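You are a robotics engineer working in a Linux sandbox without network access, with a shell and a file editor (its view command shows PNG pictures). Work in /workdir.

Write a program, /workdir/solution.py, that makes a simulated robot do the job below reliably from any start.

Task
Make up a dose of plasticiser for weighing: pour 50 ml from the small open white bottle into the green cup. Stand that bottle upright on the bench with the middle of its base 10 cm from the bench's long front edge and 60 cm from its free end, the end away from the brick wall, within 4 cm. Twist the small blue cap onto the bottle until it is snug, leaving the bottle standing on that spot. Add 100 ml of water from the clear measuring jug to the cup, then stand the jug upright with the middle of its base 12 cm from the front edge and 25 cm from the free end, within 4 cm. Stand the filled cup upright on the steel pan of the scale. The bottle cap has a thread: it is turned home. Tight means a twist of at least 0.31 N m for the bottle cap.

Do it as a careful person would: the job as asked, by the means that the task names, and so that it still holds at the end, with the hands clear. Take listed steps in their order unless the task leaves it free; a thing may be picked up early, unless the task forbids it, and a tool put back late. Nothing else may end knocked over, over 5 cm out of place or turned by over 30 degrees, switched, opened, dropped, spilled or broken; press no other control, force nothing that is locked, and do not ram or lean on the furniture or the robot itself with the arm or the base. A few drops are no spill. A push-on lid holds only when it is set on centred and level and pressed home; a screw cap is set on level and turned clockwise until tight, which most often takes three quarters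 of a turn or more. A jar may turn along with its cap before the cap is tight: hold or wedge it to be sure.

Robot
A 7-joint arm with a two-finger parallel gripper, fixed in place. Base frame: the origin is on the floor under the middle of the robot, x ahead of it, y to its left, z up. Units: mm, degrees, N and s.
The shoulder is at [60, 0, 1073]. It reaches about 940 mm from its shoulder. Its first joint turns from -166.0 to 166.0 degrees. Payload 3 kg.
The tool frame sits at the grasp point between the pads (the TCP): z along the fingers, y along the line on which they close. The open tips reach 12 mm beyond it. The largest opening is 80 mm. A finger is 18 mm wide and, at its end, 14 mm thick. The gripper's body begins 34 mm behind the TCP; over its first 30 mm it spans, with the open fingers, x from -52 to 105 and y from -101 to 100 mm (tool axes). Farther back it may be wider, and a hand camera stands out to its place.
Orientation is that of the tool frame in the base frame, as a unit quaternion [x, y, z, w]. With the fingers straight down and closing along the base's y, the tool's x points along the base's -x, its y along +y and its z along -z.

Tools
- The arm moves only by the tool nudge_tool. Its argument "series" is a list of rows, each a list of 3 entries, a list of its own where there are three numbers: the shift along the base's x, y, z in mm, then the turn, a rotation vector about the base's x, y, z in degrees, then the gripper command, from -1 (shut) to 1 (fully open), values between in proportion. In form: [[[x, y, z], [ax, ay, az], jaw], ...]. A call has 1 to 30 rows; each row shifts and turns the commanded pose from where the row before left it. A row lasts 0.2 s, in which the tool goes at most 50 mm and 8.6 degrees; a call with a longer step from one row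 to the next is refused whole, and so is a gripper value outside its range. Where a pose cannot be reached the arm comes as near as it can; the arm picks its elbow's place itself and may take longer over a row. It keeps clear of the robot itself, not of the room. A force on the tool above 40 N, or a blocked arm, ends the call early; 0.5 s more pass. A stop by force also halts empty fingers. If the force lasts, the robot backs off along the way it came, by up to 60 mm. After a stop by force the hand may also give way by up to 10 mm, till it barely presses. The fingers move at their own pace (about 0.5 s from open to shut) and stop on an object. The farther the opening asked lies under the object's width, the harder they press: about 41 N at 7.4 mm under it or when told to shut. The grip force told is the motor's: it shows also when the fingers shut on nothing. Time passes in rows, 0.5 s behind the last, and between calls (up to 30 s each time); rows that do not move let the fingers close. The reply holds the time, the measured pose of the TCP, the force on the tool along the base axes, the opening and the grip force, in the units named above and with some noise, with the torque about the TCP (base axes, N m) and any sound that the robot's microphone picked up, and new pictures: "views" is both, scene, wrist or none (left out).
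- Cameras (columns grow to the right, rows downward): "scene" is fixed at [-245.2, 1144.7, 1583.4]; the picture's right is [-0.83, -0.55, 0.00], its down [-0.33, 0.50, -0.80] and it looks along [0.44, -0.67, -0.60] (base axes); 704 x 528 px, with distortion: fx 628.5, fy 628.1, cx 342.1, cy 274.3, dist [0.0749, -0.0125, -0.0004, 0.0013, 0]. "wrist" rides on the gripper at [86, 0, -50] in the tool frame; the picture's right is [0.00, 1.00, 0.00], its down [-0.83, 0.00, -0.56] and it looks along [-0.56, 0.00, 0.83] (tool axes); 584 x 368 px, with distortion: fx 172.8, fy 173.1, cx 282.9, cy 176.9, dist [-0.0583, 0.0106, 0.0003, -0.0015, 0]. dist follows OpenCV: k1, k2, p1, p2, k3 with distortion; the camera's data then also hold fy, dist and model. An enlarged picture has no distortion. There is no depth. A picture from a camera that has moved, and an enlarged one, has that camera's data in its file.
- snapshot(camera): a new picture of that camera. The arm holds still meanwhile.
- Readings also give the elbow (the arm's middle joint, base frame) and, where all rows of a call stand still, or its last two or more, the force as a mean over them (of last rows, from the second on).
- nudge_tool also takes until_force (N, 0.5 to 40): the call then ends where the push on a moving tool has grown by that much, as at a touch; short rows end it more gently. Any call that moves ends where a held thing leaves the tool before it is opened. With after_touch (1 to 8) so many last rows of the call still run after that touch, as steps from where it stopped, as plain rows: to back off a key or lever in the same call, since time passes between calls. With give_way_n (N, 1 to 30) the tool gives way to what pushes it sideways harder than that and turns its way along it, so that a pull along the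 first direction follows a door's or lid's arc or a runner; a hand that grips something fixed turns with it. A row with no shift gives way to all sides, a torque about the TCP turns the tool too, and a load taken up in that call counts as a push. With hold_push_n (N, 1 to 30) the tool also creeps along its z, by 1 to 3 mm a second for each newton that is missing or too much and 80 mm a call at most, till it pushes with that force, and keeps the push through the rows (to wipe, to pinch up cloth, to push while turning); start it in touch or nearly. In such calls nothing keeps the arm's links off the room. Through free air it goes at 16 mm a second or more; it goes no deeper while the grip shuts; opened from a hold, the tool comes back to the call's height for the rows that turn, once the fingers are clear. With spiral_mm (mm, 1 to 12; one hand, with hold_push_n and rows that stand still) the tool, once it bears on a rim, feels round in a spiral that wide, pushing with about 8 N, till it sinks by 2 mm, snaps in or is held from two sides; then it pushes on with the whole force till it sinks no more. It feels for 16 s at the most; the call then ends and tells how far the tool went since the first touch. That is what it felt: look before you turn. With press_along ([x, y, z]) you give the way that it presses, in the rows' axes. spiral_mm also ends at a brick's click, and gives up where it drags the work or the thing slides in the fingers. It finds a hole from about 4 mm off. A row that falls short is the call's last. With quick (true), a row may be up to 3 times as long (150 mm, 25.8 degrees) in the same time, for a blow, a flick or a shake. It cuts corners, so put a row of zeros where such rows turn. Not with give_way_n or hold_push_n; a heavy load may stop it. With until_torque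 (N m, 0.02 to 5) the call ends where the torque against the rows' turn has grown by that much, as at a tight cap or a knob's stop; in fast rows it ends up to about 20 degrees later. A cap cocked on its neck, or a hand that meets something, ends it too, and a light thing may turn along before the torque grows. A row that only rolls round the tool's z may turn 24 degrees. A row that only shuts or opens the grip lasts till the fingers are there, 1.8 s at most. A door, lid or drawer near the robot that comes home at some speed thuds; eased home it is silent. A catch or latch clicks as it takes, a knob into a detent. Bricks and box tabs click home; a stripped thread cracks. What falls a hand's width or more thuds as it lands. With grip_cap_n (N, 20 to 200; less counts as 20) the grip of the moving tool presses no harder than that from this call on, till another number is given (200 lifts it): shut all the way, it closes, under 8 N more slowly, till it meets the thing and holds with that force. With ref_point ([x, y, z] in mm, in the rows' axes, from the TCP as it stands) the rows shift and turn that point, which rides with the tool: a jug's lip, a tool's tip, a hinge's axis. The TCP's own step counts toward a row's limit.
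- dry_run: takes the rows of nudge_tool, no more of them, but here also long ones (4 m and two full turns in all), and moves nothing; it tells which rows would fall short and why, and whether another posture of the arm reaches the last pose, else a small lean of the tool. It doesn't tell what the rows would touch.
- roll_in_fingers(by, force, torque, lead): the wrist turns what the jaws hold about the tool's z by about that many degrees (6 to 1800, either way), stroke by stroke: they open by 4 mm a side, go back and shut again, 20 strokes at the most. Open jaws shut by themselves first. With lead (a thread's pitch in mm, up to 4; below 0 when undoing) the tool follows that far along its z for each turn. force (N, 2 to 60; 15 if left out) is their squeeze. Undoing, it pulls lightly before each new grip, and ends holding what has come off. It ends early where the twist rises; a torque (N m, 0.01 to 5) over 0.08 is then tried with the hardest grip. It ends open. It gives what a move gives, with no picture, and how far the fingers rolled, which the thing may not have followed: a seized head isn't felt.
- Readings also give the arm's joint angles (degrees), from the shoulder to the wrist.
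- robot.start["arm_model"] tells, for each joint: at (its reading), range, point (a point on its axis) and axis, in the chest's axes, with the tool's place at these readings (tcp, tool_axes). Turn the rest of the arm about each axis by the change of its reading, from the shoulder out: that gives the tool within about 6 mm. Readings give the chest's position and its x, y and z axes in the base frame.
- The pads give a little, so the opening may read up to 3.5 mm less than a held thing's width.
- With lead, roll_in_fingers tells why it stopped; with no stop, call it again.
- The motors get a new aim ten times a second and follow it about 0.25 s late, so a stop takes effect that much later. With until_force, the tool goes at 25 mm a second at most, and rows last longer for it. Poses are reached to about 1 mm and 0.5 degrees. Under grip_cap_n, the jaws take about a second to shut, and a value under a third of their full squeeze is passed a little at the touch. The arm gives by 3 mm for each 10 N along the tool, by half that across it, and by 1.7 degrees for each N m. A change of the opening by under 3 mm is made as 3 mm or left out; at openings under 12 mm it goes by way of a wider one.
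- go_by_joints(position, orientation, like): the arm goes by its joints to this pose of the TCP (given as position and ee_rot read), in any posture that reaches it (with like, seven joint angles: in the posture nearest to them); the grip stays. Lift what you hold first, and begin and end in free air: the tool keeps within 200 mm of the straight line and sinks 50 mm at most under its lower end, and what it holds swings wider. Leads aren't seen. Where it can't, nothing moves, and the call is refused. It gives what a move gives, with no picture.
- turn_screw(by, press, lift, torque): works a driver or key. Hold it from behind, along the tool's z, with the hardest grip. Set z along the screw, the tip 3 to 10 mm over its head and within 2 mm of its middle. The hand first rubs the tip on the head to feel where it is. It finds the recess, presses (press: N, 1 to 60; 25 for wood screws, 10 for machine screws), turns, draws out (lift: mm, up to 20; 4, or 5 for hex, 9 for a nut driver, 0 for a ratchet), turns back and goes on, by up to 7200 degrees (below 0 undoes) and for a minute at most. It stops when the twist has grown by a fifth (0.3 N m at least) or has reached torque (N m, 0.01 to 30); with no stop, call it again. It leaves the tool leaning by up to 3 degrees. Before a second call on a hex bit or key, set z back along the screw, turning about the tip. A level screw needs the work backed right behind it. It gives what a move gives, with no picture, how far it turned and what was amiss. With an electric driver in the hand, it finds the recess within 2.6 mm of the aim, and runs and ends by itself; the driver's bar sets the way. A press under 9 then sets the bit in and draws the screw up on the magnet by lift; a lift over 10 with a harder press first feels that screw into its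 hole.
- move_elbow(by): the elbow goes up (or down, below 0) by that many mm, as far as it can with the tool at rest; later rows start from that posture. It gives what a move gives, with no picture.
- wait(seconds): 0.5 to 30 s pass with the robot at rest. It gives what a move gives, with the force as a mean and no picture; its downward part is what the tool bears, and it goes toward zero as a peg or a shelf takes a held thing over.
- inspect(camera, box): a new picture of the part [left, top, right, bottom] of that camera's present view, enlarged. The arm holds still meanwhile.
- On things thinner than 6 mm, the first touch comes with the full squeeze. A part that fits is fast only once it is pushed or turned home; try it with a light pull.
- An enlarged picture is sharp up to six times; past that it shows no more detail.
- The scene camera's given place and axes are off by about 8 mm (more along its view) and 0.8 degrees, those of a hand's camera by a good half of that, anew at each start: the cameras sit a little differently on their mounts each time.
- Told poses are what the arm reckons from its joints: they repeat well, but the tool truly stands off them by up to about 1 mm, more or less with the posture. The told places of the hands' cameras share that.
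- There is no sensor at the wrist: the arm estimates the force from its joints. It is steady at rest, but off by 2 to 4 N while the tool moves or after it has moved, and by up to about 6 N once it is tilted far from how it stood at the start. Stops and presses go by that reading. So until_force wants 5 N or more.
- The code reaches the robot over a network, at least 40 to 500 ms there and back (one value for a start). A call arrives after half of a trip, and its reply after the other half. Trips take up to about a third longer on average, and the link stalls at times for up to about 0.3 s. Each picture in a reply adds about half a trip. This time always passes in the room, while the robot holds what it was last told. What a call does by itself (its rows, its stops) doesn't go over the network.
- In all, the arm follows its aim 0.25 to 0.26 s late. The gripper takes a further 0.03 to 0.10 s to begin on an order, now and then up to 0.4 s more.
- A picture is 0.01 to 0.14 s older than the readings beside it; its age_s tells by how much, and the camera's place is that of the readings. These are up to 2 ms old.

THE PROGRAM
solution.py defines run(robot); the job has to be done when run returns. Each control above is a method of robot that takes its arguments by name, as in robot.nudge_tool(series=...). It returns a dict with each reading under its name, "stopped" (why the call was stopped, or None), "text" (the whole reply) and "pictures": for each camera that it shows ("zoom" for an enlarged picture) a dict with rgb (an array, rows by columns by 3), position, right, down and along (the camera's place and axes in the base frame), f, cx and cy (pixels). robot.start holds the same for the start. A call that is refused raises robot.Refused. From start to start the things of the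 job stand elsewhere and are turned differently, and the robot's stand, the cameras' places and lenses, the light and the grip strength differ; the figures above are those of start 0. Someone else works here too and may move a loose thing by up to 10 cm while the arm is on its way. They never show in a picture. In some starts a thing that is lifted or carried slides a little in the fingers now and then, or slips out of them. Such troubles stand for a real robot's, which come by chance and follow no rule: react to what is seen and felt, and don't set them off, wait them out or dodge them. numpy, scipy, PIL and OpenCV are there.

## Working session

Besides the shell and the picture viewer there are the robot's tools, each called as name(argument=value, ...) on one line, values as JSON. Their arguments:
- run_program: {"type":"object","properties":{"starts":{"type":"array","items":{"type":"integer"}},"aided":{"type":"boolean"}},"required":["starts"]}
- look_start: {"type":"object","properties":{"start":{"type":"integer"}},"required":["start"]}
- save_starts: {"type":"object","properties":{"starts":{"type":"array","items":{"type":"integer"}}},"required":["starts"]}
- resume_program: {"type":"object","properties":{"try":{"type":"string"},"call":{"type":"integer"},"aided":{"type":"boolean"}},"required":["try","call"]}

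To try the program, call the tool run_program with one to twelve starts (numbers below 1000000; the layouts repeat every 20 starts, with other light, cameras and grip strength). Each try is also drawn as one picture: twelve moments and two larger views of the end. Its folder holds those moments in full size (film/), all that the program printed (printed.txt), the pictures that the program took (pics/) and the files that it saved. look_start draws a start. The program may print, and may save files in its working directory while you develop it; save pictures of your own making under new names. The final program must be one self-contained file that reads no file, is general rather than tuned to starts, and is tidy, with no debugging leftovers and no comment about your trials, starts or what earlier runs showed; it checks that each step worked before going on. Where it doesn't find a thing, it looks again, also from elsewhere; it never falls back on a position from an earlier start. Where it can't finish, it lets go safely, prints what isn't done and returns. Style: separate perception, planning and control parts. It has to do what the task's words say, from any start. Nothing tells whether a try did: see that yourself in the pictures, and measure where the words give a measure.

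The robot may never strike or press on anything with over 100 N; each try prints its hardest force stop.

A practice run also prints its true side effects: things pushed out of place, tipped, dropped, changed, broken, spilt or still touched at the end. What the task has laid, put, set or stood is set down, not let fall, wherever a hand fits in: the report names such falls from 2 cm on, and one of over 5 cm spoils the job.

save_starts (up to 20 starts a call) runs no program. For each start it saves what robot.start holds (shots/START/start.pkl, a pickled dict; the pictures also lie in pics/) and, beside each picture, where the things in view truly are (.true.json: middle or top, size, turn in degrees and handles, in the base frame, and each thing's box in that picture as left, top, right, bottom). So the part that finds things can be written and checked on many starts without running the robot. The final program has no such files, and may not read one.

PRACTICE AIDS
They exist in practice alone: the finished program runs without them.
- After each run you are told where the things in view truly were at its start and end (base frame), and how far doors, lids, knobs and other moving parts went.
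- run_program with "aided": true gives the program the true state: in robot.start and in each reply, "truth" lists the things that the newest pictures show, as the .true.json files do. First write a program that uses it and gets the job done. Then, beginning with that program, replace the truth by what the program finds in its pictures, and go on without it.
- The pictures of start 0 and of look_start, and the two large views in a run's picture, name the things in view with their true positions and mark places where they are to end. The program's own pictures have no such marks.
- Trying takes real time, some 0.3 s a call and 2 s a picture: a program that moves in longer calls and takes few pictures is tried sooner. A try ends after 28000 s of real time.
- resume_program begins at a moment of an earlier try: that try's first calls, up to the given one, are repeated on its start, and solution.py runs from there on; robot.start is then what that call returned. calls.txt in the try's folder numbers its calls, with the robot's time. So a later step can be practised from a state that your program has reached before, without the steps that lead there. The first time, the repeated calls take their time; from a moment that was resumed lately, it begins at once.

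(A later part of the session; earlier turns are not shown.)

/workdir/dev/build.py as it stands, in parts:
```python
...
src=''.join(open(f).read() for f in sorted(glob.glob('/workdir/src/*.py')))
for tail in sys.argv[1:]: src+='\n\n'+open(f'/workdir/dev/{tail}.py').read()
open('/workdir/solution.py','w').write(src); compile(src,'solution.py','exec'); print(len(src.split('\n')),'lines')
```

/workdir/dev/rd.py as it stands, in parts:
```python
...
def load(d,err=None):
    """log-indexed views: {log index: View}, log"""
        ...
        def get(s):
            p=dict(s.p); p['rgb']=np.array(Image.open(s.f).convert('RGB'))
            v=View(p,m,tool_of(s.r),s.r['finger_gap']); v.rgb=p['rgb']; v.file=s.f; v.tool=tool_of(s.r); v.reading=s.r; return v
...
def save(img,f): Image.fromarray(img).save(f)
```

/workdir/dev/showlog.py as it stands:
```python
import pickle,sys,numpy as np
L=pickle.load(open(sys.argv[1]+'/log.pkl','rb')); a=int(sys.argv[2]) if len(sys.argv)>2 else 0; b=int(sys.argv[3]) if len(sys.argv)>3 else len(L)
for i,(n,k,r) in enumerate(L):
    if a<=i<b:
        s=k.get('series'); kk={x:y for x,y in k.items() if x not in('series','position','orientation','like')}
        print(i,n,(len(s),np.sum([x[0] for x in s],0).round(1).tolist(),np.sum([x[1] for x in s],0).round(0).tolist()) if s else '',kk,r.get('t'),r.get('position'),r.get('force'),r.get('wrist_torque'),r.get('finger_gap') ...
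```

```bash
cd /workdir && grep -v ' fit \|twist' runs/019_start26/notes.txt | cut -c1-150; echo; grep 'twist' runs/019_start26/notes.txt | cut -c1-100 | awk 'NR<=12 || NR%3==0'
```

```text
25 STEP None t 24.8
33 plan ('bottle', np.float64(0.96), array([-7., -0., 80.]), np.float64(150.0))
41 held bottle [-0.6  1.8 -1.9] -1.6 0.66 0.37
42 close bottle True 69.8 23.6
45 held bottle [-9.3 -0.9  5. ] 6.4 0.53 0.27
45 SLID
47 level 4.5 0.0
52 dip bottle 66.44
53 held bottle [-6.  -0.3  5.4] 11.5 0.86 0.75
53 SLID
55 level 4.5 0.0
60 dip bottle 66.75
61 held bottle [-7.2  0.6 -7.4] 0.6 0.75 0.66
61 SLID
63 level 4.5 0.0
68 dip bottle 72.24
69 held bottle [-1.6  0.   2.4] 1.1 0.75 0.68
70 level 4.5 0.0
75 dip bottle 75.94
76 held bottle [-2.7 -0.6  2. ] 0.2 0.75 0.74
77 level 4.5 0.0
82 dip bottle 78.84
83 held bottle [-4.   0.  -1.4] -2.8 0.76 0.69
83 SLID
85 level 4.5 0.0
90 dip bottle 81.64
91 held bottle [-2.   0.   1.4] 0.5 0.73 0.64
92 level 4.5 0.0
97 dip bottle 84.45
98 held bottle [-1.2  0.3  8.2] 11.0 0.42 0.34
98 SLID
100 level 4.5 0.0
105 dip bottle 77.18
106 held bottle [-10.3   0.6 -12.5] -13.8 0.62 0.42
106 SLID
108 level 4.5 0.0
113 dip bottle 80.16
114 held bottle [-12.2  -0.6  -6.4] -7.8 0.77 0.88
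114 SLID
116 level 4.5 0.0
117 STOP stopped in row 15: the force on the tool passed its limit at 45 N (the readings are from a [-1.5, -0.6, 0.5]
121 held bottle [1.3 0.  2. ] -2.2 0.79 0.62
121 SLID
123 held bottle [1.  0.3 0.7] 0.8 0.73 0.07
140 plan ('bottle', np.float64(0.96), array([-7., -0., 80.]), np.float64(165.0))
148 held bottle [-1.2  1.8 -3.6] -1.7 0.63 0.49
149 close bottle True 69.8 24.5
152 held bottle [-0.  -0.6 -0.3] 0.0 0.5 0.07
153 level 4.5 0.0
158 dip bottle 83.33
159 held bottle [ 0.3 -0.6  1.4] 1.1 0.55 0.08
160 level 9.9 23.5
165 dip bottle 84.84
166 held bottle [ 0.3 -0.3  1.4] 1.1 0.55 0.05
167 level 13.9 41.6
172 dip bottle 85.85
173 held bottle [-0.  -0.6  0.7] 1.1 0.56 0.14
174 level 17.4 57.9
174 STEP 58 ml t 396.8
176 held bottle [-0.3  0.   0.4] 1.4 0.61 0.15
178 held bottle [-4.  -0.3  0.6] 0.2 0.65 0.32
186 STEP 3 mm off t 417.9
193 plan ('cap', np.float64(1.0), array([ 0., -0., 14.]), np.float64(150.0))
205 held cap [-1.4  0.6  0.3] 0.2 0.88 0.22
206 close cap True 37.2 23.7
210 mouth [346.64 311.26] [-1.53 -0.48] 0.67
212 mouth [349.54 309.24] [ 1.37 -2.5 ] 0.6
213 held cap [ 1.4  1.5 -0.3] 1.4 0.85 0.46
213 SLID
221 seated 1018.3 [1.2 0. ]
307 plan ('cap', np.float64(0.99), array([ 0., -0., 14.]), np.float64(15.0))
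375 STEP 0.32 N m, 19 mm off t 656.6
380 plan ('jug', np.float64(0.87), array([-51., -26., 123.]), np.float64(180.0))
388 held jug [-0.   0.6  0.3] -0.2 0.51 0.02
389 close jug True 4.5 24.0
392 held jug [-2.3  0.9  1. ] -1.0 0.52 0.12
393 level 16.9 55.5
398 dip jug 45.93
399 held jug [-2.7 -1.5  1.7] -1.6 0.5 0.34
400 level 16.9 55.5
405 dip jug 49.63
406 held jug [-2.4 -1.5  2.7] -1.9 0.5 0.34
407 level 17.0 56.0
412 dip jug 53.06
413 held jug [-3.5  0.   3.2] -2.8 0.5 0.35
413 SLID
415 level 17.1 56.5
420 dip jug 54.38
421 held jug [-2.3 -0.9  2.7] -1.3 0.51 0.18
422 level 17.1 56.5
427 dip jug 58.26
428 held jug [-2.4 -0.6  1.7] -1.9 0.5 0.24
429 level 17.0 56.0
434 dip jug 62.34
435 held jug [-1.8 -1.8  2.8] -3.7 0.5 0.31
435 SLID
437 level 24.7 93.4
442 dip jug 62.07
443 held jug [-2.1  1.5  1.3] -0.5 0.57 0.05
444 level 27.0 105.0
449 dip jug 64.45
450 held jug [-1.9  1.8  0.7] -0.5 0.58 0.08
451 level 34.3 143.1
456 dip jug 65.16
457 held jug [-1.4  1.5  0.7] -0.5 0.58 0.06
458 level 36.6 155.6
458 STEP 100 ml t 885.6
461 held jug [0.7 1.8 1. ] -0.2 0.5 0.06
463 held jug [0.7 1.8 1. ] 0.0 0.53 0.05
470 STEP 2 mm off t 908.4
479 plan ('cup', np.float64(0.96), array([48.,  0., 67.]), np.float64(80.0))
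487 close cup True 3.4 23.7
497 STEP 1 mm from the pan's middle t 957.4
504 STEP bottle 19 mm off, jug 2 mm off t 967.1
507 DISPLAY

228 twist 70.0 0.9 [348.1, 311.2, 1009.8] [0.9, -0.1, 10.7] -0.03 -85.3 37.0
229 twist 70.0 1.0 [348.7, 311.4, 1008.8] [1.7, -0.8, 9.5] -0.04 -21.0 37.0
231 twist 70.0 0.6 [348.5, 311.5, 1008.2] [-1.6, -0.4, 10.4] -0.06 45.5 37.0
238 twist 70.0 0.7 [348.3, 312.7, 1010.0] [0.0, -2.9, 10.5] -0.03 -71.6 37.2
239 twist 70.0 0.2 [348.9, 313.6, 1009.8] [-0.2, 1.8, 11.1] 0.16 -7.0 37.4
240 twist 70.0 -0.3 [349.0, 314.1, 1010.1] [1.8, 0.2, 12.5] 0.02 59.5 37.4
250 twist 5.0 0.1 [349.8, 314.2, 1010.0] [0.1, 0.3, 36.0] 0.28 -130.2 37.4
251 twist 5.0 0.1 [349.9, 314.1, 1009.9] [0.9, -0.7, 35.8] 0.34 -125.9 37.4
252 twist 5.0 0.0 [349.9, 314.2, 1009.9] [2.0, -1.0, 35.5] 0.34 -121.5 37.4
253 twist 5.0 0.0 [349.9, 314.3, 1009.9] [0.7, -1.2, 36.0] 0.32 -117.2 37.4
254 twist 5.0 0.1 [350.4, 314.0, 1009.8] [2.7, -0.2, 35.8] 0.31 -112.9 37.4
255 twist 5.0 0.0 [350.4, 313.9, 1009.8] [0.8, -1.2, 35.8] 0.34 -108.8 37.4
259 twist 5.0 0.1 [350.5, 314.0, 1009.7] [0.7, -1.2, 38.5] 0.25 -94.8 37.4
264 twist 5.0 0.0 [350.1, 313.6, 1009.7] [0.6, -1.7, 38.4] 0.26 -81.2 37.4
269 twist 5.0 0.0 [349.9, 314.0, 1009.7] [3.1, 0.6, 34.3] 0.25 -67.7 37.4
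273 twist 5.0 0.0 [350.7, 314.3, 1009.8] [0.7, -1.0, 36.9] 0.26 -53.7 37.4
276 twist 5.0 0.0 [350.5, 314.1, 1009.7] [-0.4, -0.8, 35.7] 0.28 -39.7 37.4
280 twist 5.0 0.0 [350.6, 314.7, 1009.7] [-0.7, -1.5, 34.6] 0.26 -26.0 37.4
284 twist 5.0 0.0 [351.2, 314.7, 1009.9] [0.3, -0.7, 36.7] 0.22 -11.2 37.4
287 twist 5.0 0.0 [351.6, 315.0, 1009.7] [1.6, -0.2, 35.9] 0.23 2.7 37.4
290 twist 5.0 0.0 [351.5, 314.6, 1009.7] [3.2, -0.5, 36.1] 0.24 17.0 37.4
295 twist 5.0 0.0 [351.4, 314.7, 1009.7] [3.6, 3.2, 33.6] 0.24 31.2 37.4
327 twist 5.0 0.3 [353.7, 311.6, 1010.8] [3.6, -2.2, 35.5] 0.31 -138.7 36.8
332 twist 5.0 0.0 [353.2, 310.9, 1009.2] [-0.6, 0.1, 35.6] 0.42 -125.1 36.6
338 twist 5.0 -0.1 [353.6, 311.8, 1009.3] [-0.9, 1.0, 37.9] 0.32 -110.0 36.8
342 twist 5.0 0.0 [353.6, 311.5, 1009.3] [0.8, -1.4, 35.9] 0.22 -95.5 36.8
347 twist 5.0 -0.1 [354.0, 311.2, 1009.3] [2.0, 0.6, 36.1] 0.24 -80.9 36.8
350 twist 5.0 0.0 [353.6, 312.1, 1009.2] [1.3, -0.4, 35.8] 0.3 -66.0 36.8
353 twist 5.0 0.0 [354.3, 311.9, 1009.2] [2.0, -0.6, 36.6] 0.32 -51.8 36.8
356 twist 5.0 0.0 [354.6, 312.2, 1009.1] [3.3, -0.3, 36.2] 0.27 -36.9 36.8
363 twist 5.0 0.1 [356.4, 311.4, 1009.0] [2.7, 1.6, 32.5] 0.35 -22.6 36.8
367 twist 5.0 0.0 [356.6, 311.8, 1009.2] [3.6, -0.6, 36.4] 0.37 -7.7 36.8
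```

```bash
cd /workdir && grep -v ' fit \|twist\|held' runs/019_start21/notes.txt | cut -c1-150; echo; grep 'twist' runs/019_start21/notes.txt | cut -c1-100 | awk 'NR<=8 || NR%3==0'
```

```text
29 STEP None t 32.1
39 plan ('bottle', np.float64(0.95), array([-7., -0., 80.]), np.float64(120.0))
48 close bottle True 68.3 32.7
52 level 4.5 0.0
57 dip bottle 68.85
59 level 4.5 0.0
64 dip bottle 74.05
66 level 4.5 0.0
71 dip bottle 76.92
73 level 4.5 0.0
78 dip bottle 79.85
80 level 4.5 0.0
85 dip bottle 82.35
87 level 8.7 18.2
92 dip bottle 84.13
94 level 12.1 33.4
99 dip bottle 85.13
101 level 14.8 45.7
106 dip bottle 85.4
108 level 16.9 55.5
108 STEP 56 ml t 254.6
118 STEP 4 mm off t 274.9
129 plan ('cap', np.float64(1.0), array([ 0., -0., 14.]), np.float64(165.0))
142 close cap True 36.6 33.1
146 mouth [453.45 359.38] [-1.02 -0.22] 0.82
148 mouth [455.82 359.43] [ 1.35 -0.17] 0.68
149 SLID
155 seated 1018.7 [0. 0.]
193 STOP stopped in row 2: the force on the tool passed its limit at 40 N (the readings are from af [0.8, 1.6, 2.1]
217 STEP 0.40 N m, 7 mm off t 425.2
223 plan ('jug', np.float64(0.96), array([-51.,  26., 123.]), np.float64(164.1))
232 close jug True 4.6 32.9
236 level 16.4 53.2
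241 dip jug 46.48
243 level 16.4 53.2
248 dip jug 50.15
250 level 16.3 52.7
255 dip jug 54.2
257 level 16.35 52.9
262 dip jug 58.01
264 level 16.6 54.1
269 dip jug 61.89
271 level 16.4 53.2
276 dip jug 66.67
278 level 30.6 123.5
283 dip jug 68.37
285 level 35.0 146.9
290 dip jug 68.71
292 level 36.2 153.4
292 STEP 100 ml t 640.0
303 STEP 3 mm off t 662.4
309 plan ('cup', np.float64(0.97), array([48.,  0., 67.]), np.float64(160.0))
317 close cup True 2.1 33.2
327 STEP 1 mm from the pan's middle t 708.9
333 STEP bottle 7 mm off, jug 2 mm off t 719.3
336 DISPLAY

163 twist 70.0 0.7 [453.7, 359.8, 1010.4] [-2.8, -1.9, 12.0] 0.17 -79.6 36.6
164 twist 70.0 0.8 [453.9, 360.8, 1009.6] [-1.3, -0.2, 10.7] 0.14 -9.6 36.6
165 twist 70.0 0.8 [454.3, 361.1, 1008.8] [-1.4, 1.4, 9.8] -0.01 60.5 36.6
173 twist 70.0 0.8 [454.0, 361.7, 1010.6] [0.4, -0.4, 11.0] 0.12 -79.9 36.8
174 twist 70.0 -0.2 [454.2, 362.5, 1010.8] [0.7, 0.1, 10.8] 0.22 -9.5 36.8
175 twist 70.0 0.1 [455.1, 361.9, 1010.7] [1.4, -0.7, 13.0] -0.04 60.4 36.8
187 twist 5.0 0.1 [455.0, 362.1, 1009.5] [-2.6, -2.0, 36.4] 0.23 -145.2 37.0
188 twist 5.0 0.0 [454.9, 362.1, 1009.5] [0.5, 0.4, 35.1] 0.37 -140.2 37.0
189 twist 5.0 0.2 [455.1, 362.0, 1009.3] [-0.1, -2.2, 35.9] 0.34 -135.2 37.0
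192 twist 5.0 -0.1 [456.1, 361.9, 1009.4] [1.2, 0.2, 36.1] 0.49 -120.4 37.0
199 twist 5.0 0.0 [457.0, 362.3, 1009.4] [-0.1, -1.3, 34.7] 0.36 -105.3 37.0
205 twist 5.0 0.0 [457.3, 362.1, 1009.4] [0.3, -3.4, 35.7] 0.35 -90.4 37.0
208 twist 5.0 0.0 [457.1, 362.2, 1009.4] [0.6, -0.8, 35.5] 0.26 -75.4 36.8
211 twist 5.0 0.1 [456.2, 362.3, 1009.3] [0.9, -2.3, 36.4] 0.43 -60.5 36.8
```

View /workdir/runs/019_start26/film.png

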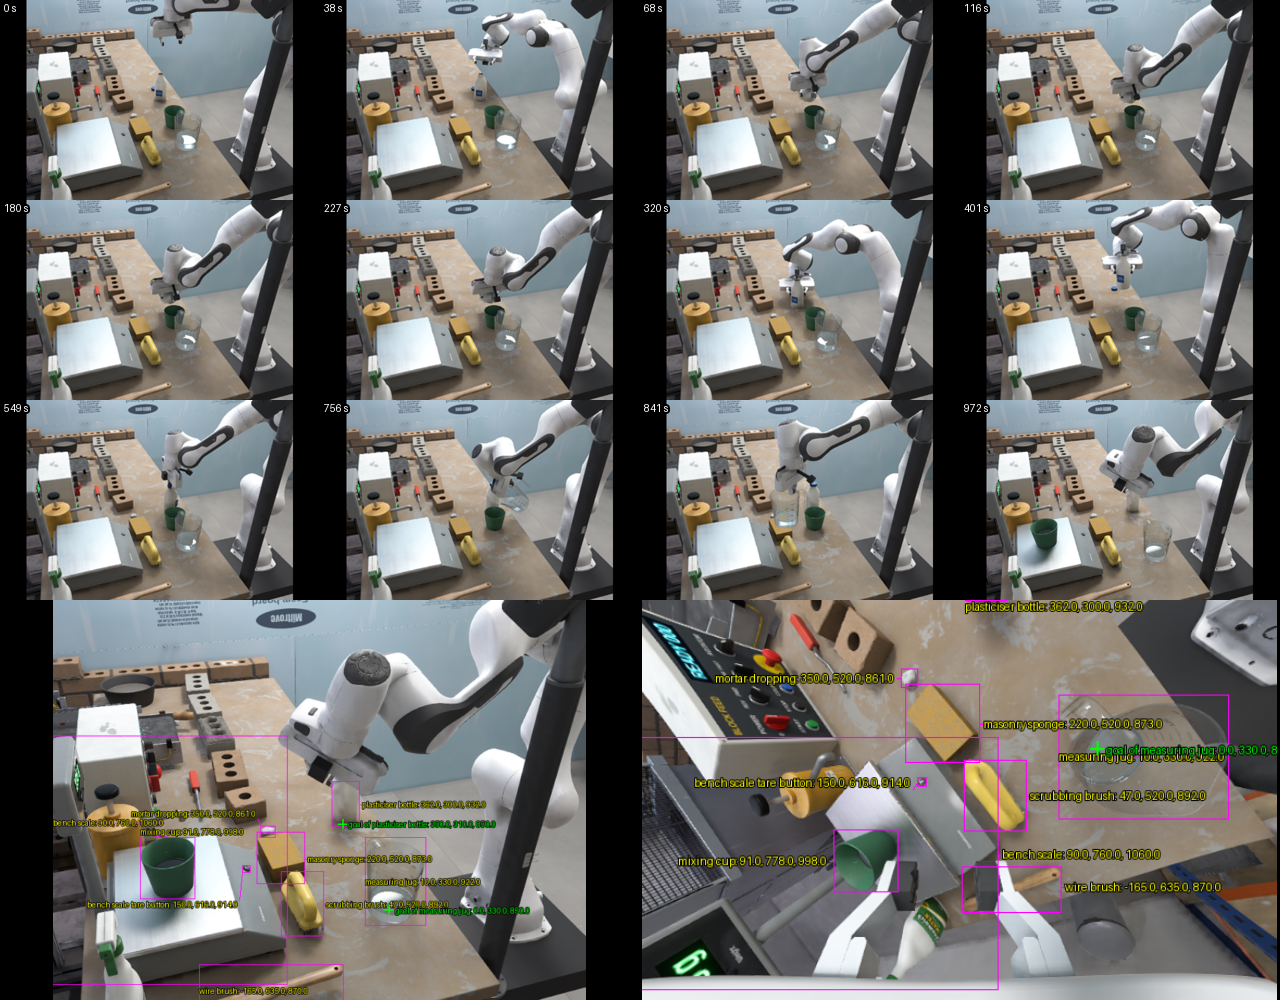

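```bash
cd /workdir && ls runs/019_start26/pics | head -50 | tr '\n' ' '; cat dev/rd.py; python3 dev/showlog.py runs/019_start26 115 124 | cut -c1-220
```

```text
000_scene.json 000_scene.png 000_wrist.json 000_wrist.png 002_wrist.json 002_wrist.png 003_zoom.json 003_zoom.png 004_zoom.json 004_zoom.png 005_wrist.json 005_wrist.png 007_zoom.json 007_zoom.png 008_wrist.json 008_wrist.png 009_zoom.json 009_zoom.png 013_wrist.json 013_wrist.png 017_zoom.json 017_zoom.png 018_wrist.json 018_wrist.png 019_zoom.json 019_zoom.png 020_zoom.json 020_zoom.png 027_zoom.json 027_zoom.png 028_wrist.json 028_wrist.png 029_zoom.json 029_zoom.png 032_zoom.json 032_zoom.png 033_wrist.json 033_wrist.png 041_zoom.json 041_zoom.png 043_zoom.json 043_zoom.png 048_wrist.json 048_wrist.png 053_wrist.json 053_wrist.png 056_zoom.json 056_zoom.png 064_wrist.json 064_wrist.png from data import *
def load(d,err=None):
    """log-indexed views: {log index: View}, log"""
    L=pickle.load(open(d+'/log.pkl','rb')); files=sorted(glob.glob(d+'/pics/*.png'))
    m=Mount()
    if err is not None: m.error=np.array(err,float); m.correction=pose(m.error[:3],m.error[3:])
    out={}; k=0; last=None
    class Lazy:
        def __init__(s,f,p,r): s.f,s.p,s.r=f,p,r
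        def get(s):
            p=dict(s.p); p['rgb']=np.array(Image.open(s.f).convert('RGB'))
            v=View(p,m,tool_of(s.r),s.r['finger_gap']); v.rgb=p['rgb']; v.file=s.f; v.tool=tool_of(s.r); v.reading=s.r; return v
    for i,(n,kw,r) in enumerate(L):
        if 'position' in r: last=r
        for c in sorted(r['cams']):
            f=files[k]; k+=1
            if c!='scene': out[i]=Lazy(f,r['cams'][c],last)
    return out,L,m
def draw(v,pts,img=None,col=(255,0,0),scale=2):
    if img is None: img=cv2.resize(v.rgb,None,fx=scale,fy=scale,interpolation=cv2.INTER_CUBIC)
    px=(v.project(np.asarray(pts))+0.5)*scale-0.5
    for x,y in px.reshape(-1,2): cv2.circle(img,(int(round(x)),int(round(y))),1,col,-1)
    return img
def save(img,f): Image.fromarray(img).save(f)
115 nudge_tool (6, [-11.1, 0.0, -7.7], [0.0, 8.0, 0.0]) {} 270.4 [279.4, 531.0, 1095.5] [0.4, 0.7, -5.4] [-0.1, 0.21, 0.18] 68.2 
116 inspect  {'camera': 'wrist', 'box': [103, 113, 215, 214]} None None None None None 
117 nudge_tool (21, [5.1, -186.3, -133.9], [0.0, -31.0, 0.0]) {} 274.6 [267.7, 345.7, 1009.0] [-1.5, -0.6, 0.5] [-0.15, 0.42, -0.05] 68.2 stopped in row 15: the force on the tool
118 snapshot  {'camera': 'wrist'} None None None None None 
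119 inspect  {'camera': 'wrist', 'box': [201, 87, 356, 242]} None None None None None 
120 nudge_tool (13, [164.6, 0.4, 59.9], [11.0, 41.0, -30.0]) {} 278.3 [431.8, 344.9, 1068.3] [0.0, -0.3, -6.6] [-0.11, 0.39, 0.01] 68.2 
121 snapshot  {'camera': 'wrist'} None None None None None 
122 nudge_tool (8, [34.3, -4.9, -85.6], [1.0, 2.0, 0.0]) {} 280.9 [466.1, 341.0, 983.2] [0.2, -0.6, -5.7] [-0.12, 0.37, 0.12] 68.2 
123 snapshot  {'camera': 'wrist'} None None None None None 
```

```bash
cd /workdir && cat src/22_things.py
```

```text
# ---- finding the round things

# Rings that give a thing away from above: channel, height, (radius, weight) pairs, the contrast that counts fully.
RINGS = {
    "cup": [("green", 85.0, ((46.0, 1.0), (58.0, -1.0)), 0.3), ("green", 85.0, ((25.0, 1.0), (85.0, -1.0)), 0.3)],
    "cap": [("blue", 16.0, ((14.0, 1.0), (25.0, -1.0)), 0.4)],
    "bottle": [("light", 160.0, ((6.0, -1.0), (16.0, 1.0)), 1.0), ("pale", 113.0, ((31.0, 1.0), (40.0, -1.0)), 0.25)],
}
# The channel in which a thing stands out from its ground, the contrast that counts fully, the height it shows from.
STANDS_OUT = {"cup": ("green", 0.45, 45.0), "cap": ("blue", 0.8, 0.0), "bottle": ("white", 0.3, 0.0)}
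LEAST_SUPPORT = {"cup": 0.5, "cap": 0.55, "bottle": 0.55, "jug": 0.4}
JUG_RIM = np.array([[0, 70.0], [6, 69.3], [12, 66.6], [18, 63.9], [24, 61.5], [30, 60.1], [38, 59.3], [48, 58.9]])
MOUTH_RADIUS = 14.8


def placed(points, frames):
    """Points of a thing with the thing in each of these poses: (poses, points, 3)."""
    return points @ np.swapaxes(frames[:, :3, :3], 1, 2) + frames[:, None, :3, 3]


class Edge:
    """Points along an edge of a thing, and how a channel changes across it."""

    STEP = ((-1.0, 1.0), (1.0, -1.0))
    LINE = ((-1.0, -0.6), (0.0, 1.0), (1.0, -0.4))

    def __init__(self, channel, points, outward, full, taps=STEP, signed=True):
        self.channel, self.points, self.outward = channel, points, outward
        self.full, self.taps, self.signed = full, taps, signed

    def evidence(self, view, frames, width):
        """From -1 to 1 for each point (NaN if unseen), with the thing in each of these poses."""
        contrast = sum(weight * view.sample(self.channel, placed(self.points + offset * width * self.outward, frames))
                       for offset, weight in self.taps)
        return np.tanh((contrast if self.signed else np.abs(contrast)) / self.full * 1.2)


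class Contour:
    """Points along lines of a thing that show by their direction alone, whatever their colour."""

    def __init__(self, lines):
        self.points = np.vstack([(line[1:] + line[:-1]) / 2.0 for line in lines])
        self.tangents = np.vstack([np.diff(line, axis=0) / 4.0 for line in lines])

    def keep(self, chosen):
        self.points, self.tangents = self.points[chosen], self.tangents[chosen]
        return self

    def evidence(self, view, frames, scale):
        return view.alignment(placed(self.points, frames), self.tangents @ np.swapaxes(frames[:, :3, :3], 1, 2), scale)


def support(view, edges, frames, width, shown=0.4):
    """Mean evidence of the edges' visible points, less where under this share of them shows."""
    evidence = np.concatenate([edge.evidence(view, frames, width) for edge in edges], 1)
    return np.nansum(evidence, 1) / np.maximum(np.isfinite(evidence).sum(1), shown * evidence.shape[1])


def is_hidden(name, points, eye, reach):
    """Whether the lines of sight through these points pass through the thing, within this reach of them."""
    sights = (eye - points) / np.linalg.norm(eye - points, axis=1, keepdims=True)
    along = points[:, None] + reach[:, None] * sights[:, None]
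    radius = np.interp(along[..., 2], OUTLINE[name][:, 1], OUTLINE[name][:, 0], left=0.0, right=0.0)
    return (np.hypot(along[..., 0], along[..., 1]) < radius).any(1)


def flanks(name, eye, spacing):
    """The lines where a round thing's wall turns away from an eye in the thing's frame."""
    lines = []
    for (r0, h0), (r1, h1) in zip(OUTLINE[name], OUTLINE[name][1:]):
        cosine = (r0 + (r1 - r0) / (h1 - h0) * (eye[2] - h0)) / max(np.hypot(*eye[:2]), 1e-6)
        for side in (-1.0, 1.0) if abs(cosine) < 1.0 else ():
            radial = heading(bearing(eye) + side * np.degrees(np.arccos(cosine)))
            lines.append(np.linspace(r0 * radial + h0 * UP, r1 * radial + h1 * UP, int((h1 - h0) / spacing) + 2)[1:-1])
    return lines


def silhouette(name, eye):
    """The edge between a round thing and its ground, for an eye in the thing's frame."""
    channel, full, lowest = STANDS_OUT[name]
    count = 48 if name == "cap" else 72
    points = np.vstack([circle(radius, count) + height * UP for radius, height in OUTLINE[name]] + flanks(name, eye, 5.0))
    outward = heading(np.degrees(np.arctan2(points[:, 1], points[:, 0])))
    facing = np.abs((outward * (eye - points)).sum(1)) / np.linalg.norm(eye - points, axis=1)
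    free = ~is_hidden(name, points + 1.5 * outward, eye, np.arange(-200.0, 200.0)) & (facing < 0.85) & (points[:, 2] >= lowest)
    return Edge(channel, points[free], outward[free], full)


def jug_rim(angles):
    return np.interp(np.abs(wrap(angles)), *JUG_RIM.T)[:, None] * heading(angles) + HEIGHT["jug"] * UP


def ring(radius, height, count):
    return radius * heading(np.linspace(0.0, 360.0, count + 1)) + height * UP


def jug_lines():
    handle = [np.linspace([-90.0, y, 132.0], [-62.0, y, 132.0], 12) for y in (-9.0, 9.0)]
    return handle + [jug_rim(np.linspace(0.0, 360.0, 145)), ring(50.0, 1.0, 48)]


def contour_of(name, eye):
    """The lines of a thing that show to an eye in the thing's frame."""
    if name == "jug":
        return Contour(flanks(name, eye, 3.0) + jug_lines())
    contour = Contour(flanks(name, eye, 3.0) + [ring(radius, height, 2 * int(radius + 6.0)) for radius, height in OUTLINE[name]])
    return contour.keep(~is_hidden(name, contour.points * [1.03, 1.03, 1.0], eye, np.arange(3.0, 200.0)))


def jug_marks():
    """The edges that tell which way the jug points: its rim with the spout, and its handle."""
    rim = jug_rim(np.r_[np.arange(-45.0, 45.0, 2.5), np.arange(45.0, 315.0, 5.0)])
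    outward = np.cross(np.roll(rim, -1, 0) - np.roll(rim, 1, 0), UP)
    outward /= np.linalg.norm(outward, axis=1, keepdims=True)
    sides = np.array([[x, y, 135.0] for x in np.arange(-92.0, -63.0, 2.5) for y in (-JUG_HANDLE[2], JUG_HANDLE[2])])
    return [Edge("light", rim, outward, 0.06, Edge.LINE),
            Edge("pale", sides, sides * [0.0, 1.0 / JUG_HANDLE[2], 0.0], 0.12, signed=False)]


def eye_in(frame, view):
    return carried(np.linalg.inv(frame), view.eye)


def best_of(rate, start, steps, count=3, rounds=4):
    """Coarse-to-fine search on a grid round a start: (best point, its rating)."""
    best, steps = np.array(start, float), np.array(steps, float)
    for _ in range(rounds):
        spans = [np.arange(-count, count + 1) * step if step else [0.0] for step in steps]
        tried = best + np.array(list(itertools.product(*spans)))
        ratings = rate(tried)
        best, steps, count = tried[np.argmax(ratings)], steps / 2.5, 2
    return best, float(ratings.max())


def fit_jug(view, foot, yaw, reach):
    """Fit the jug near this foot, seeking its yaw all round if none is given: (foot, yaw, support)."""
    key = np.r_[foot, yaw or 0.0, 0.0]
    grain = view.grain(foot + HEIGHT["jug"] * UP)
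    scale, step = (1.2, 2.0 * grain) if grain > 0.8 else (2.0, 2.0)

    def lines(keys):
        return support(view, [contour_of("jug", eye_in(stance(key), view))], stance(keys), scale, 0.5)

    def all_round(keys):
        return (support(view, jug_marks(), stance(keys), max(2.2, 1.7 * grain), 0.85)
                + 1.5 * support(view, [Contour(jug_lines())], stance(keys), scale, 0.85))

    key, _ = best_of(lines, key, [step, step, 0, 0, 0], int(np.ceil(reach / step)), 2)
    if yaw is None:
        shifts = np.arange(-2.0, 2.5) * 0.9 * step
        turned = key + np.array(list(itertools.product(shifts, shifts, [0.0], np.arange(0.0, 360.0, 5.0), [0.0])))
        key, _ = best_of(all_round, turned[np.argmax(all_round(turned))], [1.0, 1.0, 0, 1.5, 0], 2, 2)
    else:
        key, _ = best_of(lines, key, [1.0, 1.0, 0, 3.0, 0], 3, 2)
    return key[:3], key[3], float(lines(key[None])[0])


def fit_thing(view, name, foot, yaw=None, reach=6.0):
    """Fit an upright thing near this foot: (foot, yaw, support)."""
    if name == "jug":
        return fit_jug(view.without_green(), foot, yaw, reach)
    key = np.r_[foot, 0.0, 0.0]
    edges = [silhouette(name, view.eye - foot)]
    width = max(1.0, 1.7 * view.grain(foot + HEIGHT[name] * UP))
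    key, rating = best_of(lambda keys: support(view, edges, stance(keys), width, 0.5),
                          key, [0.8 * width, 0.8 * width, 0, 0, 0], int(np.ceil(reach / 0.8 / width)), 4)
    return key[:3], 0.0, rating


def ring_map(view, name, frame, xs, ys):
    """How much each cell of a level grid looks like the foot of this thing."""
    cell = xs[1] - xs[0]
    pad = int(90.0 / cell)
    wide = grid(frame, *[np.arange(-pad, len(each) + pad) * cell + each[0] for each in (xs, ys)])

    def moved(chart, offset):
        column, row = np.round(offset[:2] / cell).astype(int) + pad
        return chart[row:row + len(ys), column:column + len(xs)]

    votes = []
    if name == "jug":
        view = view.without_green()
        for radius, height in ((JUG_RIM[-1, 1], HEIGHT["jug"]), OUTLINE["jug"][0]):
            for angle in np.arange(0.0, 180.0, 12.0):
                chart = view.alignment(wide + height * UP, frame[:3, :3] @ heading(angle + 90.0), 1.2)
                votes += [moved(chart, side * radius * heading(angle)) for side in (-1.0, 1.0)]
    for channel, height, taps, full in RINGS.get(name, ()):
        chart = view.sample(channel, wide + height * UP)
        votes += [np.clip(sum(weight * moved(chart, radius * radial) for radius, weight in taps) / full, -1.0, 1.0)
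                  for radial in circle(1.0, 40)]
    return np.nan_to_num(votes).mean(0)


def likely_feet(view, name, frame, xs, ys, count=3):
    """The best matches for a thing in a region of a level frame, the best first: (foot, yaw, support)."""
    ratings = ring_map(view, name, frame, xs, ys)
    feet = grid(frame, xs, ys)
    found = []
    for _ in range(count):
        foot = feet[np.unravel_index(np.argmax(ratings), ratings.shape)]
        found.append(fit_thing(view, name, foot, reach=12.0))
        ratings = np.where(np.linalg.norm(feet - foot, axis=2) < 30.0, -1.0, ratings)
    return sorted(found, key=lambda each: -each[2])


def has_dark_mouth(view, foot):
    """Whether the top of a bottle at this foot shows an opening."""
    top = foot + HEIGHT["bottle"] * UP
    away = (top - view.eye) * [1.0, 1.0, 0.0] / (view.eye[2] - top[2])
    if np.linalg.norm(away) > 0.8:
        return True
    inside = view.sample("light", top - 9.0 * away + circle(3.0, 8))
    rim = view.sample("light", top + circle(MOUTH_RADIUS, 24))
    return bool(np.nanmedian(np.r_[rim, -9.0]) - np.nanmedian(np.r_[inside, 9.0]) > 0.5)
```

```bash
cd /workdir && cat > /tmp/h.py <<'EOF'
import sys; sys.path.insert(0,'/workdir/dev')
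from rd import *
d=sys.argv[1]; idx=[int(a) for a in sys.argv[2:]]
V,L,m=load(d,np.load(d+'/mount.npy'))
ims=[]
for i in idx:
    v=V[i].get(); im=v.rgb[20:330,120:460].copy()
    cv2.putText(im,str(i),(4,14),0,0.5,(255,255,0),1); ims.append(im)
while len(ims)%4: ims.append(0*ims[0])
save(np.vstack([np.hstack(ims[k:k+4]) for k in range(0,len(ims),4)]),'/tmp/h.png')
EOF
python3 /tmp/h.py runs/019_start26 41 45 53 61 69 76 83 91 98 106 114 121
```

```text
(no output)
```

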